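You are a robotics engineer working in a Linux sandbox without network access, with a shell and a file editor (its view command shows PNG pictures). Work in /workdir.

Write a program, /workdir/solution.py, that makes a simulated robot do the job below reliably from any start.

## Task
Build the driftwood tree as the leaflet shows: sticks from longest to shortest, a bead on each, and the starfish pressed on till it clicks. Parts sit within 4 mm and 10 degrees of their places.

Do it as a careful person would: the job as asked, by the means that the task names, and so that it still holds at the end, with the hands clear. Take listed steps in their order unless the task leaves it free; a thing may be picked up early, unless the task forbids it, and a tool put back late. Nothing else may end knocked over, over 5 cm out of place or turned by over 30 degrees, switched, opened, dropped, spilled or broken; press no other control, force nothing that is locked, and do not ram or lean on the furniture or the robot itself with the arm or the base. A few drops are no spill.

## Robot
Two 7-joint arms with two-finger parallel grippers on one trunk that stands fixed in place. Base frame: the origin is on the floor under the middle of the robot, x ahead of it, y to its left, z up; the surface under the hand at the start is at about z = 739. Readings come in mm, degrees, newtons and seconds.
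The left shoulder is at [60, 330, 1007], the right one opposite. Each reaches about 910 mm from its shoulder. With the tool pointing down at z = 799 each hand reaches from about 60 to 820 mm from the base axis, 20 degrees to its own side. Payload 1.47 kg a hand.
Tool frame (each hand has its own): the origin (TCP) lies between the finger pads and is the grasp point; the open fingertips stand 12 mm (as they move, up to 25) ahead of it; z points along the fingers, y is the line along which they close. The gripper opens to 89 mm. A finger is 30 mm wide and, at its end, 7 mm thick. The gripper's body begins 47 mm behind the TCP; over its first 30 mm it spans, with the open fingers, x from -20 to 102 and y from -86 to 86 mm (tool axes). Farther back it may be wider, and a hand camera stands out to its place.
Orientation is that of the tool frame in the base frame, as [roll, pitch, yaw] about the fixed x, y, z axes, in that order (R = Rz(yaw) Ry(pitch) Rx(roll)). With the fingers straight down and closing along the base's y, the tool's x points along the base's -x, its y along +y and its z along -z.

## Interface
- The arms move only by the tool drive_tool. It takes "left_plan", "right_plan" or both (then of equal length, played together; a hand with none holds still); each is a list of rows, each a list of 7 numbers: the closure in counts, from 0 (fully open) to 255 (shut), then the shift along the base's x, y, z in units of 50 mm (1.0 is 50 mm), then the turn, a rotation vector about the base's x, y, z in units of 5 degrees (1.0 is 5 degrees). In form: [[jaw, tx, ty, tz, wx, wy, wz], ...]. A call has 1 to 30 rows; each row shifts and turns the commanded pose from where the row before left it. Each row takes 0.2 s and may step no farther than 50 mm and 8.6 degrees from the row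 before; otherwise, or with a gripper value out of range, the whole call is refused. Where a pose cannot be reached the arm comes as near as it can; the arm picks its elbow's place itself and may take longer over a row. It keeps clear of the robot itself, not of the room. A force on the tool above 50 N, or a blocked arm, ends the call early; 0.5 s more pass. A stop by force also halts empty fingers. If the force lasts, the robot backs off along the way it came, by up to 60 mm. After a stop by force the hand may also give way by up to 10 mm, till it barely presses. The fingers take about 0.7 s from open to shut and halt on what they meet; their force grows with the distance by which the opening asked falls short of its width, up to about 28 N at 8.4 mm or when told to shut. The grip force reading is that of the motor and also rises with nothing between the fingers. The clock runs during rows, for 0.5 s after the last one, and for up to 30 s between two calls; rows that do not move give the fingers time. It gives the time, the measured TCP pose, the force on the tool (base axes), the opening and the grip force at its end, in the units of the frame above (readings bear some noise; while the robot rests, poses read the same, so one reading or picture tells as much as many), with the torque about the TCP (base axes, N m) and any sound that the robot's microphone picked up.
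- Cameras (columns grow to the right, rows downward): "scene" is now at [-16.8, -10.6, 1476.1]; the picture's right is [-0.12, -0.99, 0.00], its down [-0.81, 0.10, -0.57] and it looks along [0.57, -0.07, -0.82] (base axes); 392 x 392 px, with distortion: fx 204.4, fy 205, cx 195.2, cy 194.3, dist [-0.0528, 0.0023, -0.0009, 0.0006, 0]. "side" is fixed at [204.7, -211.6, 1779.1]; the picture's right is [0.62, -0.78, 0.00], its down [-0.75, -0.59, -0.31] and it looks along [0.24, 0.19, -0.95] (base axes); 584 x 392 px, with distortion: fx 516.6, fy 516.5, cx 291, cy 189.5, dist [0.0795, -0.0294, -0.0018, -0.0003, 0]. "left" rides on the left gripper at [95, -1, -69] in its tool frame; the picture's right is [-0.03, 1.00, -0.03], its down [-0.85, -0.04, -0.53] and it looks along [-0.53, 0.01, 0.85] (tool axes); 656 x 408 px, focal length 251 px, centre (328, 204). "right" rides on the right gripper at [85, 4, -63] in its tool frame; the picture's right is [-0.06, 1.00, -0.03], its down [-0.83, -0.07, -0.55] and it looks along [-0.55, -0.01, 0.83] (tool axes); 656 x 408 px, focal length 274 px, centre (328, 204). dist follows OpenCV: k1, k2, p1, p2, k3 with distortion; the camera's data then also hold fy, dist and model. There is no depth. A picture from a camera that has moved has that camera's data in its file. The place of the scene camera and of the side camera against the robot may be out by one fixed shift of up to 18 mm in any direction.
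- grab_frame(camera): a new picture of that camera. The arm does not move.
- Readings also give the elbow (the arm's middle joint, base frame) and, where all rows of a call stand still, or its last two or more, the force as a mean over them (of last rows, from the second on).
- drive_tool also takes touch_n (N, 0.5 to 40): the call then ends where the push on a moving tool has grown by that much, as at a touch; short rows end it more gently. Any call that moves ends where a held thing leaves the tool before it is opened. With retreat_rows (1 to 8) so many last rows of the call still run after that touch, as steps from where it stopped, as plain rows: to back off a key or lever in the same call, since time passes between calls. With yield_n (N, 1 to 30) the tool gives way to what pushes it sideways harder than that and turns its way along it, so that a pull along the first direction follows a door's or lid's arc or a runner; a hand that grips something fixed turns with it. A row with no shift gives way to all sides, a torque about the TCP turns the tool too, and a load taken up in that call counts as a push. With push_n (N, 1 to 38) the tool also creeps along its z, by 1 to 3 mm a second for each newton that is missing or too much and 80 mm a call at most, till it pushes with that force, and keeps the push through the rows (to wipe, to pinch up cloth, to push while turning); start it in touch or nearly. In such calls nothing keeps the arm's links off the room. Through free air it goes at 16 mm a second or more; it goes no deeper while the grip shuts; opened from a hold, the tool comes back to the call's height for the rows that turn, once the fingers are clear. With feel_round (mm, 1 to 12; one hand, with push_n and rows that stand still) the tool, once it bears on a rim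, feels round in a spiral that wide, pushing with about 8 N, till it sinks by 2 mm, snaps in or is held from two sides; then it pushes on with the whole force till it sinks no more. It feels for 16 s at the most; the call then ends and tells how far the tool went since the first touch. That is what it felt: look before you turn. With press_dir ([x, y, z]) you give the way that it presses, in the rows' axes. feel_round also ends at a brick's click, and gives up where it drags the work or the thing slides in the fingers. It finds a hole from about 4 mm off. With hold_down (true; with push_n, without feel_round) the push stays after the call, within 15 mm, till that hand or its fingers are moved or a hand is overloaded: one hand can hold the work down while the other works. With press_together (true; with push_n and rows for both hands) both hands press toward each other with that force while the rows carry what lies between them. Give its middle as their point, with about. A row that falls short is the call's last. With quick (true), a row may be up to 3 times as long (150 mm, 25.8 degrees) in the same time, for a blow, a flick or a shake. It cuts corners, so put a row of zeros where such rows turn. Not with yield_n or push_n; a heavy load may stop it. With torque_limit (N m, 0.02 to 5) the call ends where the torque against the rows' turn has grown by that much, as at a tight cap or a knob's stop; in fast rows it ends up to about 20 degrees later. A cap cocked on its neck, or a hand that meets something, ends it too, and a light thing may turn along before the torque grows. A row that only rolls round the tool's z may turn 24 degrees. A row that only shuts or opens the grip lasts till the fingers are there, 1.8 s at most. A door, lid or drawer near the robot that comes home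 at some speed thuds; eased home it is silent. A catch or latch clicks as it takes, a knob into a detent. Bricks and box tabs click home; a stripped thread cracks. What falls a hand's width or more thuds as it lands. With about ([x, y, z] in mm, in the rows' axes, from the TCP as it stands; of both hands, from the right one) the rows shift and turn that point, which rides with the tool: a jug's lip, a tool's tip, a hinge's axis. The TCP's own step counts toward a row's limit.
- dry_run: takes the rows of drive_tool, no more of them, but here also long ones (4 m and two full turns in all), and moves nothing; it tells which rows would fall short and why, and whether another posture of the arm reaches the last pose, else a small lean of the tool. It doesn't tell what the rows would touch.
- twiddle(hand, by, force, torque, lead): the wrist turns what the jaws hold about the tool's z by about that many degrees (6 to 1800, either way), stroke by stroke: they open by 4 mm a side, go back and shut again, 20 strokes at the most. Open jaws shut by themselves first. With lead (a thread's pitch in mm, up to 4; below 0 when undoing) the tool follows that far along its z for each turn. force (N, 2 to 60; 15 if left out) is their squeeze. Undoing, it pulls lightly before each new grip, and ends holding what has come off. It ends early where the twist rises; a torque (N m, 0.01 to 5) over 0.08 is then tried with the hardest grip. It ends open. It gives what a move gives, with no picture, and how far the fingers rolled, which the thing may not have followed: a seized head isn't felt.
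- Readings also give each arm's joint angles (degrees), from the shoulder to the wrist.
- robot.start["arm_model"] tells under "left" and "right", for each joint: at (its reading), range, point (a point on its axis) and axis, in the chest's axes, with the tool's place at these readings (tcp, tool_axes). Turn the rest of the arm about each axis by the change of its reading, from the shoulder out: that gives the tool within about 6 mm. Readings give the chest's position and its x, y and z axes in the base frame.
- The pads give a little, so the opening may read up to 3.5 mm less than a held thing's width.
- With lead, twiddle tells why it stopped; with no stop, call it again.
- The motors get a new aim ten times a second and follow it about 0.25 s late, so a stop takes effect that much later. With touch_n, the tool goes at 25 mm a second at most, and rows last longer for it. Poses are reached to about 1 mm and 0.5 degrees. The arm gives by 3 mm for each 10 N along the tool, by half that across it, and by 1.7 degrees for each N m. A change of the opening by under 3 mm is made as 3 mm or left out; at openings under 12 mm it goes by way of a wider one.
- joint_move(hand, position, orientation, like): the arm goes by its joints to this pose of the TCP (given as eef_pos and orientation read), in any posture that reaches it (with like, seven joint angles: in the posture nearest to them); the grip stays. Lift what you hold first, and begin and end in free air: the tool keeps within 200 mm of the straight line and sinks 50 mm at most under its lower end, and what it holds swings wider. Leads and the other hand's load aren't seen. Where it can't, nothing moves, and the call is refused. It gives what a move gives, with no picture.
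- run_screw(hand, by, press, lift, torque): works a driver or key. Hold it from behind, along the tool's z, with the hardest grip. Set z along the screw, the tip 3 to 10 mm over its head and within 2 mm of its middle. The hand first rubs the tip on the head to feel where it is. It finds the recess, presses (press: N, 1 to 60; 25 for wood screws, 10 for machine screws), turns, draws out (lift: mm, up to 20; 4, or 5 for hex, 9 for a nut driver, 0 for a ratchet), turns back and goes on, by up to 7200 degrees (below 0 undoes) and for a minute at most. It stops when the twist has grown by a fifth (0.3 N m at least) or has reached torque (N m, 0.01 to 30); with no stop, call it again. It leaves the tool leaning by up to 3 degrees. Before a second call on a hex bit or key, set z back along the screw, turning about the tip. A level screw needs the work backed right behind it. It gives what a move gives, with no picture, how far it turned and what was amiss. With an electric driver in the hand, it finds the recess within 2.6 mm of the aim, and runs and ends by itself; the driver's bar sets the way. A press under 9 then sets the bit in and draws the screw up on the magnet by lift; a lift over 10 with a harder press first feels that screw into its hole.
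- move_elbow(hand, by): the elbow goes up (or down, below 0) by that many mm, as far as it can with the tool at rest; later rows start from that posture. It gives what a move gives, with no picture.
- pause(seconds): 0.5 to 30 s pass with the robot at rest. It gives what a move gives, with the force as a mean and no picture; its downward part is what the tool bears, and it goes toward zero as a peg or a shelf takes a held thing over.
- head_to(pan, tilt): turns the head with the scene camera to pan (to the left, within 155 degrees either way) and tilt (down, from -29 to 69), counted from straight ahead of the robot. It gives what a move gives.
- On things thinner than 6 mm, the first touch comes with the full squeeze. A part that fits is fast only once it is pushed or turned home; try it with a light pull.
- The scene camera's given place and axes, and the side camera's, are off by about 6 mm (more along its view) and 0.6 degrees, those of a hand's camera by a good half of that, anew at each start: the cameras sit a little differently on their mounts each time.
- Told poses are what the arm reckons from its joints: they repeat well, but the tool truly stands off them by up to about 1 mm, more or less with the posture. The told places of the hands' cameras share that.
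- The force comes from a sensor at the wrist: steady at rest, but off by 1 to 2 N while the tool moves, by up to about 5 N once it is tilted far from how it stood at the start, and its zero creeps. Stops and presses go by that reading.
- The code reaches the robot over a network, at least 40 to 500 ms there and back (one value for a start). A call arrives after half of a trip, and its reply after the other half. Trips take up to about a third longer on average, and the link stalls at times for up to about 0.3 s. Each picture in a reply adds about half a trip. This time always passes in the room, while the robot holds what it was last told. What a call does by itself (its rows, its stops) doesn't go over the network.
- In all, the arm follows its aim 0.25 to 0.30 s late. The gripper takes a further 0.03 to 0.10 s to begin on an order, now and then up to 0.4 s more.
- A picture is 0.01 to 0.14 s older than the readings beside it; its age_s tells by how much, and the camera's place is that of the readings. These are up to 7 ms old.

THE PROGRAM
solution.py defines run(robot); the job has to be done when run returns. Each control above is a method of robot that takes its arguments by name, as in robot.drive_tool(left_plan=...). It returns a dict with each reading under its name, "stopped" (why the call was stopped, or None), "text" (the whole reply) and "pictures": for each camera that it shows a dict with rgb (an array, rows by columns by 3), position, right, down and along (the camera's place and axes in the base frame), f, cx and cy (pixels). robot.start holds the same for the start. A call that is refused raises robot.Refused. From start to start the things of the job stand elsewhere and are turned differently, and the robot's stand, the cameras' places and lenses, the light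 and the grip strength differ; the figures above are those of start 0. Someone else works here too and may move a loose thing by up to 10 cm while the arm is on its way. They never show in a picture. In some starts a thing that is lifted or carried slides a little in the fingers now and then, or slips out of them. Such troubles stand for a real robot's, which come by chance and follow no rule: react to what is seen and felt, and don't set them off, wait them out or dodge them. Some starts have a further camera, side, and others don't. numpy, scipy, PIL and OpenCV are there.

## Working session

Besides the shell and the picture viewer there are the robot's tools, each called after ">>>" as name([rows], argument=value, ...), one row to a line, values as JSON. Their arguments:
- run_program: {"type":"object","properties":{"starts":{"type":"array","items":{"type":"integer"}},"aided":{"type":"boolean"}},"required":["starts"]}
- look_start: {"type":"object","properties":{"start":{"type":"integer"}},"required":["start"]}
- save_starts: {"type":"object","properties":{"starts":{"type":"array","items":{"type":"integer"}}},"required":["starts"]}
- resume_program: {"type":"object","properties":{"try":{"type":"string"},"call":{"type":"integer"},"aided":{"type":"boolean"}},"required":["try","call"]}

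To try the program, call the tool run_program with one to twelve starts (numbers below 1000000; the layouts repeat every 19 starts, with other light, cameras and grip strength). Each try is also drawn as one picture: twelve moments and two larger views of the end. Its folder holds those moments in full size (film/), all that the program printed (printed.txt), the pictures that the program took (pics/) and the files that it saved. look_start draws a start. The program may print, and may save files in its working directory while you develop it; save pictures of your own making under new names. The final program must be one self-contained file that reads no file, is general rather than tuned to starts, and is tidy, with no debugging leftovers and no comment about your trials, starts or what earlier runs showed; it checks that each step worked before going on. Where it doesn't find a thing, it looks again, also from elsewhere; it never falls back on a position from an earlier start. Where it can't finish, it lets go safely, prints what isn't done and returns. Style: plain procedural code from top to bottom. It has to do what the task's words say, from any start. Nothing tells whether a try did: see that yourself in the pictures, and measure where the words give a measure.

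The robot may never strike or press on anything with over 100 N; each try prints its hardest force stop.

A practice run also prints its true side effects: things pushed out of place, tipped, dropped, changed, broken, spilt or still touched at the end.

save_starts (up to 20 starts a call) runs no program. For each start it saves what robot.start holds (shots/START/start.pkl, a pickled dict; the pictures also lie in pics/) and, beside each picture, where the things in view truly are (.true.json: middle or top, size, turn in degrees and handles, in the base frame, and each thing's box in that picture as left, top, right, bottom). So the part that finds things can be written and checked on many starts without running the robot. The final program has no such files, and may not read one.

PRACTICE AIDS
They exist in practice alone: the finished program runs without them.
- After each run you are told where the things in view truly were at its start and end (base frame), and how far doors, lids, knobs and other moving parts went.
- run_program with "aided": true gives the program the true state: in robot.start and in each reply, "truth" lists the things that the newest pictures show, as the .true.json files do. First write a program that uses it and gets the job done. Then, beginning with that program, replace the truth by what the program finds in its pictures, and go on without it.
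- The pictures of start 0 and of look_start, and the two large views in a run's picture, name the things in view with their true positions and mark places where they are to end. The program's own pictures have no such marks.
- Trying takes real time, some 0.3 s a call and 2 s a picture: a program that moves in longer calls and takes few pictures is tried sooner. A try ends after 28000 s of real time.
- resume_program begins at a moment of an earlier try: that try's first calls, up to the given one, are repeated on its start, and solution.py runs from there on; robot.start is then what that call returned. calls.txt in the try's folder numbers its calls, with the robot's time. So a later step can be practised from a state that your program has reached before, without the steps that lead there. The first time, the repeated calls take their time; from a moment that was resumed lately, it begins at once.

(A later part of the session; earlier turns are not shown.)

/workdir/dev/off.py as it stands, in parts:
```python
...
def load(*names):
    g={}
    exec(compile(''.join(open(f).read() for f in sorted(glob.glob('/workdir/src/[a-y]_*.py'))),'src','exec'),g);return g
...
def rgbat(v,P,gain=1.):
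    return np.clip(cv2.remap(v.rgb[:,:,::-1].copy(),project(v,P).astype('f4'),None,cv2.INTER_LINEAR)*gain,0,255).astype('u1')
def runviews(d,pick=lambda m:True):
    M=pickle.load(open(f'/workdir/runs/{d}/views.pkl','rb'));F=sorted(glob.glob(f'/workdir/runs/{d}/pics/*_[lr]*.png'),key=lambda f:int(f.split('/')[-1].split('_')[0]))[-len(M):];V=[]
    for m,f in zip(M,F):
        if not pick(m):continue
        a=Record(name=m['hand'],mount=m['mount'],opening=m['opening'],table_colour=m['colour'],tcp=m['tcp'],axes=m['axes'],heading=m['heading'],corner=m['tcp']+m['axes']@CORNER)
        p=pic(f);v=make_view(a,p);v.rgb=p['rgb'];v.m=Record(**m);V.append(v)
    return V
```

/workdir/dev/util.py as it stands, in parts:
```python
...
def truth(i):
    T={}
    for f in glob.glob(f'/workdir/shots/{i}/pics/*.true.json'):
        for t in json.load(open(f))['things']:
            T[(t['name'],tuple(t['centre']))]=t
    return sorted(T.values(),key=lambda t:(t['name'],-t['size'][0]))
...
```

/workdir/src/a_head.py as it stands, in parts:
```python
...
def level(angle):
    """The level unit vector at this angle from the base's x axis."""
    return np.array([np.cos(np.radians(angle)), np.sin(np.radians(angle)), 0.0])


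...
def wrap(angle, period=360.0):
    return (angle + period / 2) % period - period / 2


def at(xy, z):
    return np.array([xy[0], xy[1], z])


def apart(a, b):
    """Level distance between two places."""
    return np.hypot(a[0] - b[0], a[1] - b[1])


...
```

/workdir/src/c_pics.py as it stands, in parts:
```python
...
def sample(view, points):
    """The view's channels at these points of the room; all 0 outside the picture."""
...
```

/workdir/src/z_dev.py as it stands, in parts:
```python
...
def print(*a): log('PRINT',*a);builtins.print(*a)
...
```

```bash
cd /workdir && cat src/g_act.py src/h_run.py src/z_dev.py dev/wraps.py dev/build.sh dev/lg.sh dev/off.py dev/plan_sim.py
```

```text
# ---------------------------------------------------------------- handling parts

def check_from_above(world, arm, part):
    """Measures a part once more from just over it; gives where to grip it and the direction that it shows."""
    view = look(arm)
    if part.kind == "star":
        star = fit_star([view], at(part.xy, world.table + (BLOCK_HEIGHT + STAR_CENTRE) * world.scale), [part.yaw], world.scale)
        xy, direction, there = star.xy, star.yaw, star.match > 0.6
    else:
        top = world.table + HEIGHT[part.kind] * world.scale
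        xy, depth = dark_spot(view, part.xy, top, 7)
        rim = sample(view, at(xy, top) + 7 * np.array([level(a) for a in range(0, 360, 30)]))
        direction = front_direction(view, at(xy, top - 8), arm.heading, part.length) if part.kind == "stick" else part.yaw
        there = depth > 0.1 and np.median(tints(rim)[part.colour.replace("wood", "white")]) > 1 and direction is not None
    if not there or apart(xy, part.xy) > 6 or abs(wrap(direction - part.yaw, 180)) > 10:
        raise Trouble(f"the {part.kind} is no longer where it was")
    return xy, direction


def pick_up(world, arm, part, pose):
    """Grips a part at its hole; gives a record of what is held and how it is turned in the fingers."""
    set_jaw(arm, open_width(world, part))
    move_to(arm, raised(pose, world.table + (115 if part.kind == "star" else 80)))
    xy, direction = check_from_above(world, arm, part)
    move_to(arm, np.r_[xy, arm.corner[2] - 15, pose[3:]])
    if go_to_height(arm, world.table + grip_height(world, part) + 7, touch=4):
        raise Trouble(f"something is in the way to the {part.kind}")
    if part.kind == "star":
        go_to_height(arm, world.table + grip_height(world, part), 2, touch=4)
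    elif go_to_height(arm, world.table - 7, 1.5, touch=3) and arm.corner[2] < world.table + 4.5:
        shift(arm, UP * (GRIP_HEIGHT + 0.3))
    else:
        raise Trouble("the table is not felt where it was seen")
    set_jaw(arm, 0)
    rest(arm)
    held = Record(kind=part.kind, length=part.length, turn=wrap(part.yaw - arm.heading, 180), width=arm.opening,
                  home=pose_of(arm), on_rod=False)
    if abs(arm.opening - WIDTH[part.kind] * world.scale) > 5:
        raise Trouble(f"the fingers did not close on the {part.kind}")
    if part.kind == "stick":
        gripped = front_direction(look(arm), arm.corner + 7 * UP, arm.heading, part.length)
        if gripped is None:
            raise Trouble("the stick does not lie along the fingers")
        held.turn += wrap(gripped - direction)
    world.held = held
    return held


def put_down(world, arm, pose):
    """Sets the held part on the table and lets go of it."""
    move_to(arm, raised(pose, carry_height(world)))
    move_to(arm, raised(pose, pose[2] + 50))
    if not go_to_height(arm, pose[2] + 7, touch=4):
        go_to_height(arm, pose[2] - 7, 1.5, touch=3)
    let_go(world, arm)


def let_go(world, arm):
    set_jaw(arm, world.held.width + 16)
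    world.held = None
    rest(arm)
    shift(arm, 20 * UP, 10)
    rise(arm, swing_height(world))


def aim_at_rod(world, arm, held, heading, lean):
    """Looks at the rod's tip from both sides; gives the place of the corner that sets the held part's hole on it."""
    tip = at(world.stone.xy, world.table + ROD_HEIGHT * world.scale)
    views = []
    for side in (1, -1):
        corner = tip + 28 * UP - 25 * level(heading) + 38 * side * level(heading + 90)
        move_to(arm, np.r_[corner, heading, lean])
        views.append(look(arm))
    tip, clearness = spot_rod_tip(views, tip, 8, world.scale)
    if clearness < 0.25:
        raise Trouble("the rod's tip is not where it was")
    world.stone.xy = tip[:2]
    if held.kind == "star":
        centres = [view.corner + UP * (STAR_CENTRE * world.scale - STAR_GRIP_HEIGHT) for view in views]
        fits = [fit_star([view], centre, [heading], world.scale) for view, centre in zip(views, centres)]
        offset = np.mean([fit.xy - view.corner[:2] for fit, view in zip(fits, views)], 0)
        held.turn = np.mean([fit.yaw for fit in fits]) - arm.heading
        return tip - level(heading) * (offset @ level(heading)[:2]) + UP * STAR_GRIP_HEIGHT
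    (ahead, left), clearness = spot_hole_in_hand(views, held, world.scale)
    return tip - ahead * level(heading) - left * level(heading + 90) + UP * GRIP_HEIGHT


def start_on_rod(arm, aim, depth):
    """Lowers the hole over the rod's tip, trying places round the aim if it bears on the rim."""
    misses = [np.zeros(3)] + [radius * level(arm.heading + a) for radius, count in ((1.8, 6), (3.6, 10))
                              for a in np.arange(count) * 360 / count]
    for miss in misses:
        settle_at(arm, aim + miss + 7 * UP)
        if not go_to_height(arm, aim[2] - depth, 1.5, touch=4):
            return
        go_to_height(arm, aim[2] + 7, 10)
    raise Trouble("the hole does not go over the rod")


def lead_down(world, arm, seat, lift):
    """Leads a threaded part down the rod till it bears on the tree, or to lift above that."""
    for _ in range(6):
        if not go_to_height(arm, seat + max(lift, 8), touch=6):
            break
        rest(arm)
        shift(arm, UP + np.clip(at(arm.force, 0) * 0.2, -1, 1))
    else:
        raise Trouble("the part sticks on the rod")
    if lift == 0 and not go_to_height(arm, seat - 8, 1.5, touch=3):
        raise Trouble("the part found no seat")


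def press_home(world, arm, aim):
    """Presses the starfish straight down, a little harder each time, till it clicks."""
    give = arm.axes @ np.diag([0.15, 0.15, 0.3]) @ arm.axes.T  # the arm's, in mm for each newton
    rest(arm)
    unloaded = arm.force
    go_to_height(arm, aim[2] - SOCKET_DEPTH * world.scale - 4, 1, touch=6)
    for _ in range(24):
        if "snap" in arm.heard or "click" in arm.heard:
            shift(arm, give @ (arm.force - unloaded))
            return True
        force = arm.force - unloaded
        if force[2] > 42 or arm.corner[2] < aim[2] - SOCKET_DEPTH * world.scale - 5:
            break
        shift(arm, give @ (at(force, 0) - 5 * UP))
    shift(arm, give @ (arm.force - unloaded))
    return False


def add_to_tree(world, way):
    """Takes a part from the table to its seat on the tree."""
    arm, lean = way.arm, way.grip.pose[4]
    held = pick_up(world, arm, way.part, way.grip.pose)
    shift(arm, 25 * UP, 10)
    rise(arm, carry_height(world))
    heading = way.end.pose[3] - (held.turn if held.kind != "bead" else 0)
    aim = aim_at_rod(world, arm, held, heading, lean)
    start_on_rod(arm, aim, 7)
    held.on_rod = True
    if held.kind == "star":
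        if not press_home(world, arm, aim):
            raise Trouble("the starfish did not click")
    else:
        lead_down(world, arm, way.end.pose[2], way.end.lift)
    let_go(world, arm)
    world.loose = [part for part in world.loose if part is not way.part]
    world.built += 1


def lay_aside(world, part, built):
    """Lays a part where a hand can get at it when the tree has so many parts."""
    way = approach(world, ways_aside(world, part, built))
    if not way:
        raise Trouble(f"no hand can get at a {part.kind}")
    held = pick_up(world, way.arm, part, way.grip.pose)
    rise(way.arm, carry_height(world))
    put_down(world, way.arm, way.end.pose)
    part.xy, part.yaw = way.end.pose[:2], way.end.pose[3] + held.turn


def make_safe(world):
    """After trouble: a part still held goes back where it came from, and the hands rise clear."""
    for arm in world.arms.values():
        if arm.parked:
            continue
        if world.held and arm.opening > 5 and not world.held.on_rod:
            rise(arm, carry_height(world))
            put_down(world, arm, world.held.home)
        elif arm.jaw == 255:
            set_jaw(arm, 40)
            rest(arm)
        world.held = None
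        rise(arm, carry_height(world))


# ---------------------------------------------------------------- the job

def parts_for(world, built):
    """The loose parts that would do as the next one on a tree of so many."""
    if built == 14:
        return [part for part in world.loose if part.kind == "star"]
    if built % 2:
        return [part for part in world.loose if part.colour == world.colours[built // 2]]
    return [part for part in world.loose if part.kind == "stick" and part.number == built // 2]


def shut_in_part(world):
    """A part that no hand could grip under the branches by the time of its turn, and that turn."""
    for part in world.loose:
        turn = max((built for built in range(world.built, 14) if any(part is p for p in parts_for(world, built))), default=0)
        if turn > world.built:
            maps = obstacles(world, turn, world.loose)
            covered = (tree_heights(world, turn)[part_footprint(world, part, 4)] > seat_height(world, 0)).any()
            if covered or not any(grips(world, arm, part, lean, maps) for arm in world.arms.values() for lean in (30, 10, -10)):
                return part, turn
    return None, None


def next_step(world):
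    """Puts the next part on the tree, or does what has to come before that."""
    part, turn = shut_in_part(world) if world.built < 5 else (None, None)
    if part:
        world.busy_at = part.xy
        lay_aside(world, part, turn)
        return
    parts = parts_for(world, world.built)
    if not parts:
        world.busy_at = None
        raise Trouble("the next part is not in sight")
    ways = [way for part in parts for way in
            ways_to_tree(world, part, placings(world, part, world.built), obstacles(world, world.built, [part]))]
    way = approach(world, ways)
    world.busy_at = (way.part if way else parts[0]).xy
    if way:
        add_to_tree(world, way)
    else:
        lay_aside(world, parts[0], world.built)


def run(robot):
    world = Record(arms={name: make_arm(robot, name) for name in HANDS}, table=739.0, scale=1.16,
                   built=0, loose=[], block=None, held=None, busy_at=None)
    for arm in world.arms.values():
        rise(arm, swing_height(world))
    first_survey(world, 0)
    attempt = 0
    while world.built < 15 and attempt < 4:
        built = world.built
        try:
            next_step(world)
        except Trouble as trouble:
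            print(trouble)
            make_safe(world)
            look_again(world, world.busy_at, attempt)
            attempt += 1
        if world.built > built:
            attempt = 0
    for arm in world.arms.values():
        park(world, arm)


# ======== DEV TAIL ========
import pickle, time, traceback, builtins
_LOG=open('log.txt','w');_S={'t':0,'n':0,'truth':{}};_VIEWS=[]
def _f(x):
    if isinstance(x,np.ndarray): return str(np.round(x.astype(float),1).tolist()) if x.size<9 else 'arr'
    if isinstance(x,(float,np.floating)): return str(round(float(x),2))
    if isinstance(x,(list,tuple)): return '('+' '.join(_f(y) for y in x[:16])+')'
    if isinstance(x,Record):
        if hasattr(x,'shoulder'): return x.name
        if hasattr(x,'lens'): return 'view%d'%getattr(x,'n',-1)
        if hasattr(x,'arms'): return ''
        return '{'+' '.join(k+'='+_f(v) for k,v in vars(x).items() if k not in('view','pixel','slant','hole','breadth','home'))+'}'
    return str(x)
def log(*a): builtins.print('%d %.0f'%(_S['n'],_S['t']),*[_f(x) for x in a],file=_LOG,flush=True)
def print(*a): log('PRINT',*a);builtins.print(*a)
class _Robot:
    def __init__(s,r): s.r=r;s.start=r.start;s.Refused=r.Refused
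    def __getattr__(s,name):
        def call(**k):
            try:r=getattr(s.r,name)(**k)
            except s.Refused as e: log('  REFUSED',name,k.get('position'),k.get('like'),str(e)[:200]);raise
            _S['n']+=1;_S['t']=r.get('time_s',_S['t'])
            extra={a:b for a,b in r.items() if not a.startswith(('left_','right_','chest','head ','truth','pict','text','time','stopped')) and 'joints allow' not in a}
            if name=='dry_run':
                if any('short' in a for a in r): log('  DRY',str(extra)[:230])
            elif name=='grab_frame': _S['truth']=r.get('truth')
            else:
                h=k.get('hand') or ('left' if 'left_plan' in k else 'right')
                R=Rotation.from_euler('xyz',r[h+'_orientation'],degrees=True).as_matrix()
                log('    mv',h[0],np.array(r[h+'_eef_pos'])+R@CORNER,round(bearing(R[:,0])),'F',r[h+'_contact_force'],'w',r[h+'_gripper_width'],[int(a) for a in r[h+'_joint angles']],'el',int(r[h+'_elbow'][2]),(r['stopped'] or '')[:70],extra or '')
            return r
        return call
def _wrap(name,pre=False):
    f=globals()[name]
    def g(*a,**k):
        if pre: log('>'+name,*a)
        t=time.process_time();r=f(*a,**k);t=time.process_time()-t
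        if not pre: log(' ',name,'->',r if not(isinstance(r,list) and len(r)>7) else len(r),'cpu %.1f'%t if t>1 else '')
        return r
    globals()[name]=g
for _n in _POST: _wrap(_n)
for _n in _PRE: _wrap(_n,True)
_look=look
def look(arm):
    v=_look(arm);v.n=_S['n'];w=_S.get('w')
    _VIEWS.append(dict(n=v.n,hand=arm.name,tcp=arm.tcp,axes=arm.axes,opening=arm.opening,heading=arm.heading,mount=arm.mount,colour=arm.table_colour,truth=_S['truth'],
        by=traceback.extract_stack()[-2].name,table=w.table,scale=w.scale,built=w.built,stone=getattr(w,'stone',None) and w.stone.xy.copy(),held=w.held and w.held.kind))
    pickle.dump(_VIEWS,open('views.pkl','wb'))
    if _S['truth']: log('   truth',[(t['name'][:9],t['centre'],t['yaw'],t['tilt']) for t in _S['truth'] if apart(t['centre'],arm.corner)<20 or 'base' in t['name']])
    return v
_fs=first_survey
def first_survey(w,a):
    _S['w']=w
    try:_fs(w,a)
    finally:
        log('SURVEY',w.table,w.scale,getattr(w,'stone',0),getattr(w,'leaflet',0),getattr(w,'colours',0),[(a.mount,a.eye,passing_lean(a)) for a in w.arms.values()])
        for p in w.loose: log('   ',p)
        strip=lambda r:Record(**{k:v for k,v in vars(r).items() if k not in('robot','view')})
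        pickle.dump(Record(**{**vars(w),'arms':{k:strip(a) for k,a in w.arms.items()},'loose':[strip(p) for p in w.loose]}),open('world.pkl','wb'))
_run=run
def run(robot):
    t=time.time()
    try:_run(_Robot(robot))
    except Exception: log(traceback.format_exc());raise
    finally: log('END real',time.time()-t,'cpu',time.process_time())
_POST='check_from_above front_direction spot_rod_tip spot_hole_in_hand aim_at_rod pick_up press_home ways_aside'.split()
_PRE='add_to_tree lay_aside make_safe look_again start_on_rod lead_down'.split()
#!/bin/bash
# build.sh [clean]
cd /workdir; cat src/[a-y]_*.py > solution.py
if [ "$1" != clean ]; then cat dev/wraps.py src/z_dev.py >> solution.py; fi
python -m py_compile solution.py && wc -l solution.py
#!/bin/bash
# brief log
grep -v -e "  mv " -e truth -e pick_up -e front_dir -e aim_at -e ">lead" -e ">start_on" -e '^[0-9]* [0-9]*     {' -e check_from -e ways_aside $1/log.txt | sed -E 's/ length=[0-9.]* width=[0-9.]*//; s/ number=None//; s/ lift=0.0//g; s/kind=//; s/colour=//; s/spot_//; s/another posture.*//' | awk '/rod_tip/{printf "%s",$0;next} /hole_in/{print $3,$4,$5,$6,$7;next} {print}' | cut -c1-${2:-235}
import sys;sys.path.insert(0,'/workdir/dev')
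from util import *
def load(*names):
    g={}
    exec(compile(''.join(open(f).read() for f in sorted(glob.glob('/workdir/src/[a-y]_*.py'))),'src','exec'),g);return g
G=load();globals().update({k:v for k,v in G.items() if not k.startswith('__')})
def views(i,run='010'):
    d=start(i);arms={};mnt={}
    for h in HANDS:
        arms[h]=Record(name=h,mount=np.zeros(6),opening=88.8,table_colour=np.zeros(4,'f4'))
        p=d['pictures'][h];R=Rotation.from_euler('xyz',d[h+'_orientation'],degrees=True).as_matrix()
        mnt[h]=(R.T@(np.array(p['position'])-d[h+'_eef_pos']),R.T@np.array([p['right'],p['down'],p['along']]).T)
    V=[]
    for f in sorted(glob.glob(f'/workdir/runs/{run}_start{i}/pics/*_[lr]*.png'))[2:]:
        p=pic(f);h=f.split('_')[-1][:-4];a=arms[h]
        a.axes=np.array([p['right'],p['down'],p['along']]).T@mnt[h][1].T;a.tcp=p['position']-a.axes@mnt[h][0]
        a.corner=a.tcp+a.axes@CORNER;a.heading=bearing(a.axes[:,0])
        v=make_view(a,p);v.rgb=p['rgb'];V.append(v)
    for h in HANDS: learn_table_colour(arms[h],[v for v in V if v.arm is arms[h]],739)
    return arms,V
def pview(f,arms):
    r,q=pickle.load(open(f,'rb'));h,p=list(r['pictures'].items())[0];a=arms[h]
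    a.tcp=np.array(q[h+'_eef_pos']);a.axes=Rotation.from_euler('xyz',q[h+'_orientation'],degrees=True).as_matrix();a.opening=q[h+'_gripper_width']
    a.corner=a.tcp+a.axes@CORNER;a.heading=bearing(a.axes[:,0])
    v=make_view(a,p);v.rgb=p['rgb'];v.corner=a.tcp+a.axes@CORNER;v.truth=r.get('truth');return v
def rgbat(v,P,gain=1.):
    return np.clip(cv2.remap(v.rgb[:,:,::-1].copy(),project(v,P).astype('f4'),None,cv2.INTER_LINEAR)*gain,0,255).astype('u1')
def runviews(d,pick=lambda m:True):
    M=pickle.load(open(f'/workdir/runs/{d}/views.pkl','rb'));F=sorted(glob.glob(f'/workdir/runs/{d}/pics/*_[lr]*.png'),key=lambda f:int(f.split('/')[-1].split('_')[0]))[-len(M):];V=[]
    for m,f in zip(M,F):
        if not pick(m):continue
        a=Record(name=m['hand'],mount=m['mount'],opening=m['opening'],table_colour=m['colour'],tcp=m['tcp'],axes=m['axes'],heading=m['heading'],corner=m['tcp']+m['axes']@CORNER)
        p=pic(f);v=make_view(a,p);v.rgb=p['rgb'];v.m=Record(**m);V.append(v)
    return V
import sys;sys.path.insert(0,'/workdir/dev')
from off import *
import time
def sim(w,verbose=True):
    out=[]
    G['first_reachable']=lambda w,ways:min(ways,key=lambda a:a.cost,default=None)
    def add(w,way):
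        out.append('%s%d%s:%.1f%s'%(way.part.kind[0],w.built,way.arm.name[0],way.cost,' LIFT%d'%way.end.lift if way.end.lift else ''))
        w.loose=[p for p in w.loose if p is not way.part];w.built+=1
        for a in w.arms.values():a.parked=a is not way.arm
    def aside(w,part,built):
        t=time.time();way=G['first_reachable'](w,G['ways_aside'](w,part,built))
        if not way: raise Trouble('no way %s %s'%(part.kind,part.xy))
        out.append('[ASIDE %s%d %s->%s lean %d %.1f %.0fs]'%(part.kind,built,part.xy.astype(int),way.end.pose[:2].astype(int),way.grip.pose[4],way.cost,time.time()-t))
        part.xy,part.yaw=way.end.pose[:2],way.end.pose[3]
    G['add_to_tree']=add;G['lay_aside']=aside
    try:
        for _ in range(30):
            if w.built==15:break
            next_step(w)
    except Trouble as e: out.append('FAIL '+str(e))
    return out
if __name__=='__main__':
    for f in sys.argv[1:]:
        t=time.time();print(f,*sim(pickle.load(open(f,'rb'))),round(time.time()-t))
```

View /workdir/start0/pics/000_side.png

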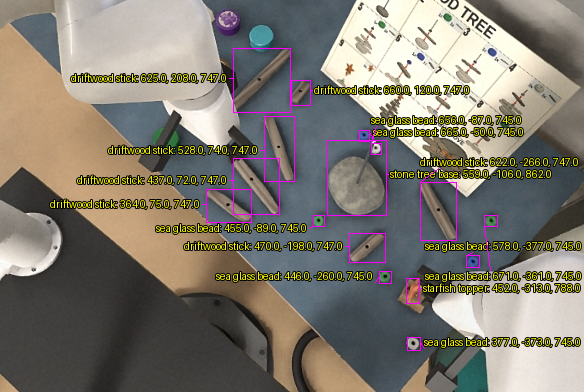

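```bash
cd /workdir && ls runs | tr '\n' ' '; cat dev/util.py; for i in 8 10 12 13 14 15 16 17 18; do echo == $i; grep -e REFUSED -e DRY -e SURVEY -e Trouble -e PRINT runs/014_start$i/log.txt | cut -c1-200; done; ls runs/014_start10 runs/014_start10/pics; ls shots/10 shots/10/pics
```

```text
002_start1 004_start0 005_start0 006_start0 007_start0 008_start0 009_start0 010_start0 010_start1 010_start10 010_start11 010_start2 010_start3 010_start4 010_start5 010_start6 010_start7 010_start8 010_start9 011_start1 012_start1 013_start4 013_start5 014_start10 014_start12 014_start13 014_start14 014_start15 014_start16 014_start17 014_start18 014_start8 import json,glob,pickle,numpy as np,cv2
def truth(i):
    T={}
    for f in glob.glob(f'/workdir/shots/{i}/pics/*.true.json'):
        for t in json.load(open(f))['things']:
            T[(t['name'],tuple(t['centre']))]=t
    return sorted(T.values(),key=lambda t:(t['name'],-t['size'][0]))
def start(i): return pickle.load(open(f'/workdir/shots/{i}/start.pkl','rb'))
def ray(p,u,v):
    K=np.array([[p['f'],0,p['cx']],[0,p.get('fy',p['f']),p['cy']],[0,0,1.]])
    x,y=cv2.undistortPoints(np.array([[[u,v]]],float),K,np.array(p.get('dist',[0]*5),float))[0,0]
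    d=np.array(p['along'])+x*np.array(p['right'])+y*np.array(p['down'])
    return np.array(p['position']),d/np.linalg.norm(d)
def tri(rs):
    A=sum(np.eye(3)-np.outer(d,d) for o,d in rs);b=sum((np.eye(3)-np.outer(d,d))@o for o,d in rs)
    return np.linalg.solve(A,b)
def proj(p,X):
    d=np.asarray(X,float)-p['position']; z=d@p['along']
    return np.stack([p['cx']+p['f']*(d@p['right'])/z,p['cy']+p['f']*(d@p['down'])/z],-1)
def plane(p,o,a,b,ra,rb,s):
    A,B=np.meshgrid(np.arange(ra[0],ra[1],1/s),np.arange(rb[0],rb[1],1/s))
    uv=proj(p,np.array(o)+A[...,None]*np.array(a)+B[...,None]*np.array(b)).astype(np.float32)
    return cv2.remap(p['rgb'][:,:,::-1].copy(),uv[...,0],uv[...,1],cv2.INTER_CUBIC)
def ld(f):
    r,q=pickle.load(open(f,'rb'));return list(r['pictures'].values())[0],q
def grid(im,ra,rb,s,st=10):
    o=im.copy()
    for x in range(ra[0],ra[1],st):
        cv2.line(o,(int((x-ra[0])*s),0),(int((x-ra[0])*s),9999),(0,0,255) if x==0 else (0,255,255),1)
    for x in range(rb[0],rb[1],st):
        cv2.line(o,(0,int((x-rb[0])*s)),(9999,int((x-rb[0])*s)),(0,0,255) if x==0 else (0,255,255),1)
    return cv2.addWeighted(o,.35,im,.65,0)
def pic(f):
    p=json.load(open(f[:-4]+'.json')); p={k:(np.array(v) if isinstance(v,list) else v) for k,v in p.items()}
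    p['rgb']=cv2.imread(f)[:,:,::-1].copy(); return p
== 8
24 41 SURVEY 733.93 1.03 {xy=[461.8, 174.9] yaw=20.08 length=130.12 width=92.59} {xy=[644.1, 200.8] yaw=6.28} (green blue white green blue white green) (([0.4, 1.7, -11.3, -0.2, -0.0, -0.3] [84.3, -0.
== 10
24 35 SURVEY 737.96 1.12 {xy=[516.3, -44.7] yaw=73.39 length=141.76 width=101.17} {xy=[666.7, 3.0] yaw=0.57} (green white blue green white blue green) (([1.3, 8.1, -0.8, 0.0, 0.2, 0.1] [89.9, 4.1, -61
    raise Trouble(f"{len(world.loose)} parts are in sight instead of 15")
<run_path>.Trouble: 14 parts are in sight instead of 15
== 12
24 42 SURVEY 734.17 1.05 {xy=[522.8, -56.1] yaw=64.29 length=133.11 width=96.02} {xy=[717.5, -61.5] yaw=-6.84} (green blue white green blue white green) (([0.2, 1.8, -1.1, -0.0, 0.1, 0.2] [91.5, -1.5,
== 13
24 41 SURVEY 733.73 1.07 {xy=[532.7, -31.5] yaw=-79.11 length=133.97 width=95.66} {xy=[686.5, -66.4] yaw=-3.43} (green blue white green blue white green) (([5.8, 2.0, -4.1, -0.1, -0.1, 0.0] [90.8, -6.
== 14
24 35 SURVEY 745.25 0.99 {xy=[404.3, 59.3] yaw=-68.78 length=125.09 width=88.91} {xy=[677.4, 47.5] yaw=1.15} (green white blue green white blue green) (([3.3, 0.5, 2.1, -0.3, -0.1, 0.0] [93.2, 5.6, -6
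== 15
24 38 SURVEY 749.64 1.06 {xy=[424.5, -19.5] yaw=12.97 length=132.67 width=96.36} {xy=[626.7, 6.9] yaw=4.0} (green white blue green white blue green) (([2.7, 5.6, -5.9, 0.2, 0.3, 0.1] [87.7, 3.4, -64.9
== 16
24 39 SURVEY 739.19 0.99 {xy=[513.1, -100.5] yaw=67.89 length=124.99 width=89.06} {xy=[652.4, -135.3] yaw=-6.28} (green white blue green white blue green) (([1.8, -2.1, 1.3, -0.2, 0.1, -0.1] [87.4, -5
== 17
24 34 SURVEY 749.6 1.09 {xy=[500.9, 76.6] yaw=73.42 length=136.01 width=98.0} {xy=[682.2, 105.5] yaw=-0.57} (green white blue green white blue green) (([4.5, 3.0, -3.1, -0.3, -0.2, 0.2] [89.9, -0.0, -
== 18
24 38 SURVEY 738.74 1.08 {xy=[522.4, 58.3] yaw=-68.64 length=136.65 width=97.04} {xy=[667.9, 66.5] yaw=-2.29} (green blue white green blue white green) (([1.6, -0.1, -1.0, 0.2, 0.1, 0.0] [86.8, -0.3, 
runs/014_start10:
calls.txt
film
film.png
log.txt
pics
printed.txt
solution.py
views.pkl
world.pkl

runs/014_start10/pics:
000_left.json
000_left.png
000_right.json
000_right.png
000_scene.json
000_scene.png
000_side.json
000_side.png
006_left.json
006_left.png
008_left.json
008_left.png
011_left.json
011_left.png
013_left.json
013_left.png
017_right.json
017_right.png
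019_right.json
019_right.png
021_right.json
021_right.png
024_right.json
024_right.png
027_right.json
027_right.png
029_right.json
029_right.png
shots/10:
pics
start.pkl

shots/10/pics:
000_left.json
000_left.png
000_left.true.json
000_right.json
000_right.png
000_right.true.json
000_scene.json
000_scene.png
000_scene.true.json
000_side.json
000_side.png
000_side.true.json
```

```bash
cd /workdir && cat > dev/survey_chk.py <<'EOF'
import sys;sys.path.insert(0,'/workdir/dev')
from off import *
for d in sys.argv[1:]:
    i=int(d.split('start')[1])
    w=pickle.load(open(f'runs/{d}/world.pkl','rb'))
    T=truth(i%19)
    out=[]
    for t in T:
        if any(k in t['name'] for k in('stick','bead','starfish')):
            p=min(w.loose,key=lambda p:apart(p.xy,t['centre']))
            e=apart(p.xy,t['centre'])
            out.append('%.1f'%e if e<4 else 'MISS %s %s'%(t['name'],t['centre']))
    b=[t for t in T if 'base' in t['name']][0]
    print(d,*out,'stone',round(apart(b['centre'],w.stone.xy),1),round(wrap(w.stone.yaw-b['yaw'],180),1))
EOF
python dev/survey_chk.py 014_start{8,10,12,13,14,15,16,17,18}
python - <<'EOF'
import cv2,glob,numpy as np
F=sorted(glob.glob('/workdir/runs/014_start10/pics/0[0-2][0-9]_[lr]*.png'))[2:]
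im=[cv2.imread(f) for f in F]
cv2.imwrite('/workdir/view/a.png',np.vstack([np.hstack(im[k:k+3]) for k in (0,3,6)]))
EOF
```

```text
014_start8 1.3 1.0 1.3 1.2 1.1 1.1 1.1 0.4 2.3 1.2 0.7 0.4 0.3 0.3 1.4 stone 0.2 0.1
014_start10 0.2 1.7 2.0 1.5 MISS driftwood stick [308.0, -54.0, 745.0] 1.7 1.0 2.1 0.8 1.5 1.8 2.6 1.2 0.8 0.7 stone 1.9 -0.6
014_start12 2.0 0.8 1.6 1.1 1.1 2.1 0.6 2.0 0.6 1.5 1.0 1.2 3.1 1.2 1.3 stone 1.2 -0.7
014_start13 0.8 0.8 1.2 1.3 0.7 1.9 0.5 1.2 0.5 1.1 1.2 1.0 1.3 0.9 1.5 stone 0.9 0.9
014_start14 1.0 1.2 0.3 1.3 1.0 0.4 1.7 0.6 1.3 1.0 1.3 0.5 1.4 0.9 1.8 stone 0.8 0.2
014_start15 1.4 1.0 1.4 1.7 1.3 1.1 0.6 1.9 2.4 1.7 2.5 1.2 1.6 0.8 3.1 stone 0.7 -4.0
014_start16 1.2 1.1 0.8 1.2 1.4 2.1 0.9 1.1 2.3 1.1 2.2 0.3 1.0 1.1 1.7 stone 1.5 -1.1
014_start17 2.4 0.8 2.1 1.8 2.6 1.8 3.1 2.1 0.6 2.2 1.2 1.3 0.9 0.4 1.5 stone 1.2 -0.6
014_start18 1.4 0.6 1.7 1.1 0.3 1.0 1.8 1.4 1.1 1.3 0.7 1.2 2.1 0.8 2.1 stone 0.9 0.4
```

View /workdir/view/a.png

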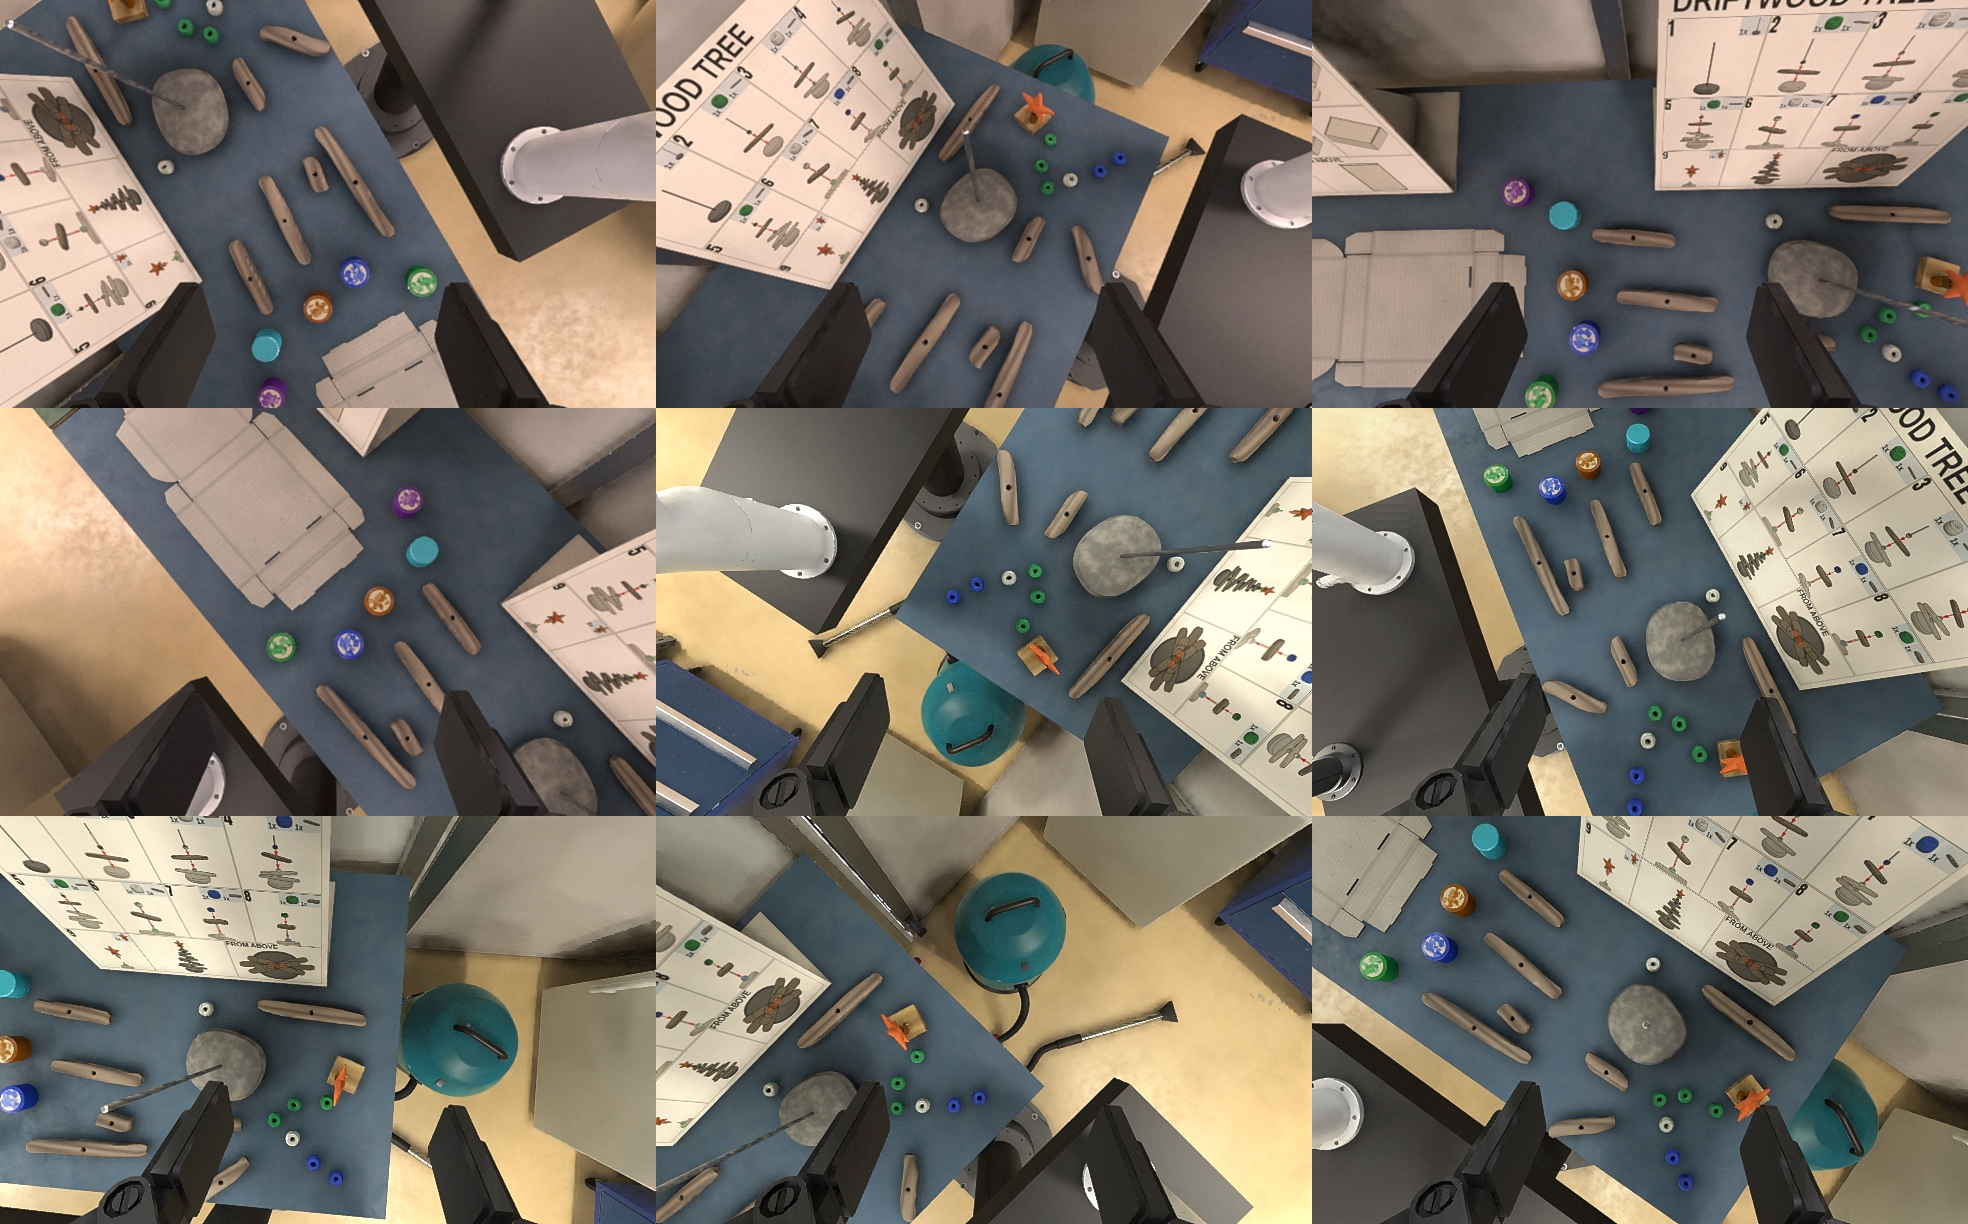

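```bash
cd /workdir && cat > dev/stone_chk.py <<'EOF'
import sys;sys.path.insert(0,'/workdir/dev')
from off import *
ims=[]
for d in sys.argv[1:]:
    i=int(d.split('start')[1]);w=pickle.load(open(f'runs/{d}/world.pkl','rb'))
    V=runviews(d)[:10];v=V[8]
    v.arm.mount=w.arms[v.arm.name].mount;v.arm.table_colour=w.arms[v.arm.name].table_colour
    b=[t for t in truth(i%19) if 'base' in t['name']][0]
    a,c=np.mgrid[-80:80:.7,-80:80:.7]
    P=at(w.stone.xy,w.table+19)+w.scale*(c[...,None]*level(b['yaw'])-a[...,None]*level(b['yaw']+90))
    s=sample(v,P)
    im=rgbat(v,P,1.3);m=np.uint8(np.clip(s[...,0]/.32,0,1)*255)
    cv2.putText(im,'%d %.1f'%(i,wrap(w.stone.yaw-b['yaw'],180)),(2,14),0,.5,(0,255,255))
    ims.append(np.vstack([im,np.dstack([m,m,(m>127)*np.uint8(255)])]))
cv2.imwrite('view/a.png',np.hstack(ims))
EOF
python dev/stone_chk.py 014_start{8,10,13,15,16,17}
```

```text
(no output)
```

View /workdir/view/a.png

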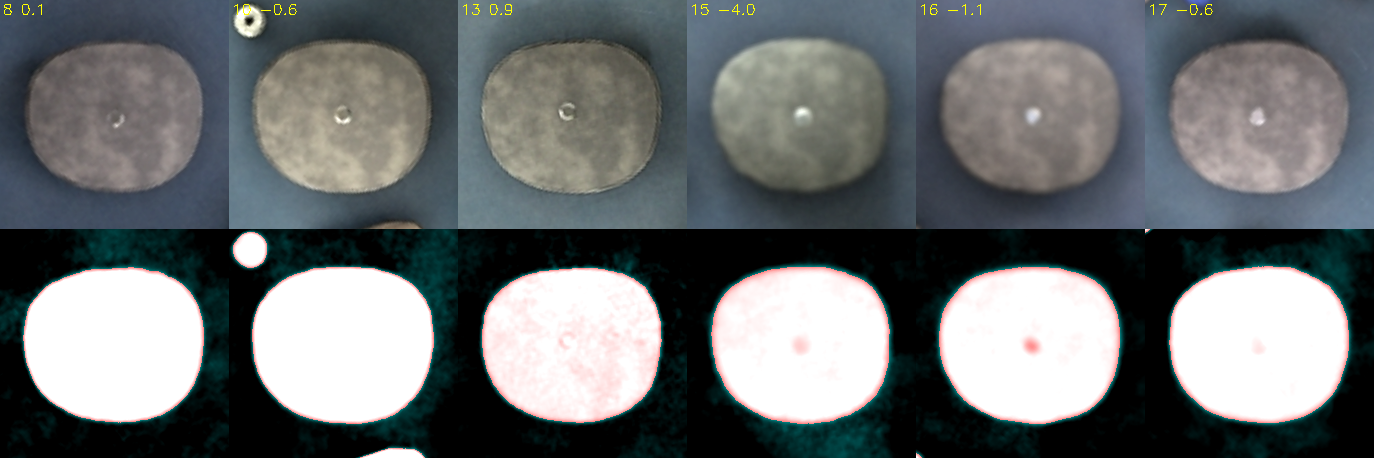

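```bash
cd /workdir && cat > dev/stone_h.py <<'EOF'
import sys;sys.path.insert(0,'/workdir/dev')
from off import *
for d in sys.argv[1:]:
    i=int(d.split('start')[1]);w=pickle.load(open(f'runs/{d}/world.pkl','rb'))
    V=runviews(d)[:10];v=V[8]
    v.arm.mount=w.arms[v.arm.name].mount;v.arm.table_colour=w.arms[v.arm.name].table_colour
    b=[t for t in truth(i%19) if 'base' in t['name']][0]
    A=np.arange(0,360,3);r=np.arange(35,80,.25)
    P=at(w.stone.xy,w.table+19)+w.scale*r[None,:,None]*np.array([level(a+b['yaw']) for a in A])[:,None]
    m=sample(v,P)[...,0]>0.16
    R=r[np.argmin(m,1)]
    c=np.fft.rfft(R)/len(R)*2
    print(i,'pca %.1f'%wrap(w.stone.yaw-b['yaw'],180),b['size'],' '.join('h%d %.2f@%.1f'%(k,abs(c[k]),-np.degrees(np.angle(c[k]*(-1 if k in(4,6) else 1)))/k) for k in range(2,7)))
EOF
python dev/stone_h.py 014_start{8,10,12,13,14,15,16,17,18} 012_start1 013_start{4,5}
```

```text
8 pca 0.1 [129.0, 111.0, 253.0] h2 4.77@0.0 h3 1.28@43.6 h4 1.30@0.8 h5 0.20@21.4 h6 0.29@1.2
10 pca -0.6 [140.0, 120.0, 275.0] h2 4.46@-0.7 h3 1.23@39.1 h4 1.34@-2.2 h5 0.26@22.5 h6 0.17@1.2
12 pca -0.7 [132.0, 113.0, 259.0] h2 4.45@-0.9 h3 1.07@38.9 h4 1.24@-2.6 h5 0.23@28.2 h6 0.19@1.3
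13 pca 0.9 [134.0, 116.0, 264.0] h2 4.65@0.7 h3 1.36@42.4 h4 1.54@1.0 h5 0.14@30.1 h6 0.34@0.3
14 pca 0.2 [124.0, 107.0, 244.0] h2 4.75@0.2 h3 1.13@44.8 h4 1.32@-2.0 h5 0.15@27.4 h6 0.38@-0.3
15 pca -4.0 [132.0, 114.0, 260.0] h2 4.02@-3.7 h3 1.09@41.0 h4 1.38@3.1 h5 0.21@29.7 h6 0.49@1.0
16 pca -1.1 [124.0, 106.0, 243.0] h2 4.53@-1.4 h3 1.24@41.1 h4 1.33@0.6 h5 0.22@31.5 h6 0.28@-1.0
17 pca -0.6 [136.0, 117.0, 267.0] h2 4.30@-0.3 h3 1.06@42.6 h4 1.22@0.6 h5 0.31@12.2 h6 0.23@-2.2
18 pca 0.4 [135.0, 116.0, 265.0] h2 4.87@0.1 h3 1.18@40.0 h4 1.36@-0.6 h5 0.10@23.0 h6 0.24@2.1
1 pca -2.3 [126.0, 109.0, 248.0] h2 5.13@-1.9 h3 1.25@42.9 h4 1.29@2.2 h5 0.44@21.7 h6 0.30@-1.3
4 pca 1.4 [123.0, 106.0, 241.0] h2 4.94@1.4 h3 1.30@42.0 h4 1.07@1.3 h5 0.19@27.8 h6 0.23@-0.2
5 pca -0.5 [142.0, 122.0, 279.0] h2 4.17@-0.7 h3 1.04@43.8 h4 1.28@0.8 h5 0.11@16.5 h6 0.22@4.8
```

```bash
cd /workdir && python - <<'EOF'
import sys;sys.path.insert(0,'dev')
from util import *
print(json.load(open('shots/3/pics/000_scene.true.json')).keys())
for t in truth(3): print({k:v for k,v in t.items() if k!='box'})
for n in('stick','base','star','bead'):
    y=[t['yaw'] for i in range(19) for t in truth(i) if n in t['name']];print(n,min(y),max(y))
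EOF
```

```text
dict_keys(['time_s', 'things'])
{'name': 'driftwood stick', 'centre': [448.0, 260.0, 751.0], 'size': [201.0, 27.0, 16.0], 'yaw': -67.0, 'tilt': 0, 'foot_top_z': [743.0, 759.0]}
{'name': 'driftwood stick', 'centre': [298.0, 220.0, 751.0], 'size': [177.0, 25.0, 16.0], 'yaw': -76.0, 'tilt': 0, 'foot_top_z': [743.0, 759.0]}
{'name': 'driftwood stick', 'centre': [581.0, -144.0, 751.0], 'size': [154.0, 25.0, 16.0], 'yaw': 107.0, 'tilt': 0, 'foot_top_z': [743.0, 759.0]}
{'name': 'driftwood stick', 'centre': [566.0, 283.0, 751.0], 'size': [130.0, 24.0, 16.0], 'yaw': 107.0, 'tilt': 0, 'foot_top_z': [743.0, 759.0]}
{'name': 'driftwood stick', 'centre': [372.0, 181.0, 751.0], 'size': [106.0, 28.0, 16.0], 'yaw': -84.0, 'tilt': 0, 'foot_top_z': [743.0, 759.0]}
{'name': 'driftwood stick', 'centre': [502.0, -81.0, 751.0], 'size': [82.0, 25.0, 16.0], 'yaw': 93.0, 'tilt': 0, 'foot_top_z': [743.0, 759.0]}
{'name': 'driftwood stick', 'centre': [517.0, 293.0, 751.0], 'size': [58.0, 27.0, 16.0], 'yaw': -86.0, 'tilt': 0, 'foot_top_z': [743.0, 759.0]}
{'name': 'sea glass bead', 'centre': [365.0, -135.0, 749.0], 'size': [21.0, 21.0, 12.0], 'yaw': 126.0, 'tilt': 0, 'foot_top_z': [743.0, 755.0]}
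{'name': 'sea glass bead', 'centre': [343.0, 12.0, 749.0], 'size': [21.0, 21.0, 12.0], 'yaw': -63.0, 'tilt': 0, 'foot_top_z': [743.0, 755.0]}
{'name': 'sea glass bead', 'centre': [317.0, -105.0, 749.0], 'size': [21.0, 21.0, 12.0], 'yaw': -34.0, 'tilt': 0, 'foot_top_z': [743.0, 755.0]}
{'name': 'sea glass bead', 'centre': [245.0, 107.0, 749.0], 'size': [21.0, 21.0, 12.0], 'yaw': -61.0, 'tilt': 0, 'foot_top_z': [743.0, 755.0]}
{'name': 'sea glass bead', 'centre': [431.0, -167.0, 749.0], 'size': [21.0, 21.0, 12.0], 'yaw': -44.0, 'tilt': 0, 'foot_top_z': [743.0, 755.0]}
{'name': 'sea glass bead', 'centre': [333.0, 57.0, 749.0], 'size': [21.0, 21.0, 12.0], 'yaw': 14.0, 'tilt': 0, 'foot_top_z': [743.0, 755.0]}
{'name': 'sea glass bead', 'centre': [368.0, -54.0, 749.0], 'size': [21.0, 21.0, 12.0], 'yaw': -95.0, 'tilt': 0, 'foot_top_z': [743.0, 755.0]}
{'name': 'starfish topper', 'centre': [519.0, -195.0, 792.0], 'size': [62.0, 15.0, 72.0], 'yaw': -157.0, 'tilt': 0, 'foot_top_z': [756.0, 828.0]}
{'name': 'stone tree base', 'centre': [485.0, 62.0, 867.0], 'size': [127.0, 109.0, 249.0], 'yaw': -79.0, 'tilt': 0, 'foot_top_z': [743.0, 992.0]}
stick -173.0 178.0
base -160.0 171.0
star -164.0 171.0
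bead -180.0 178.0
```

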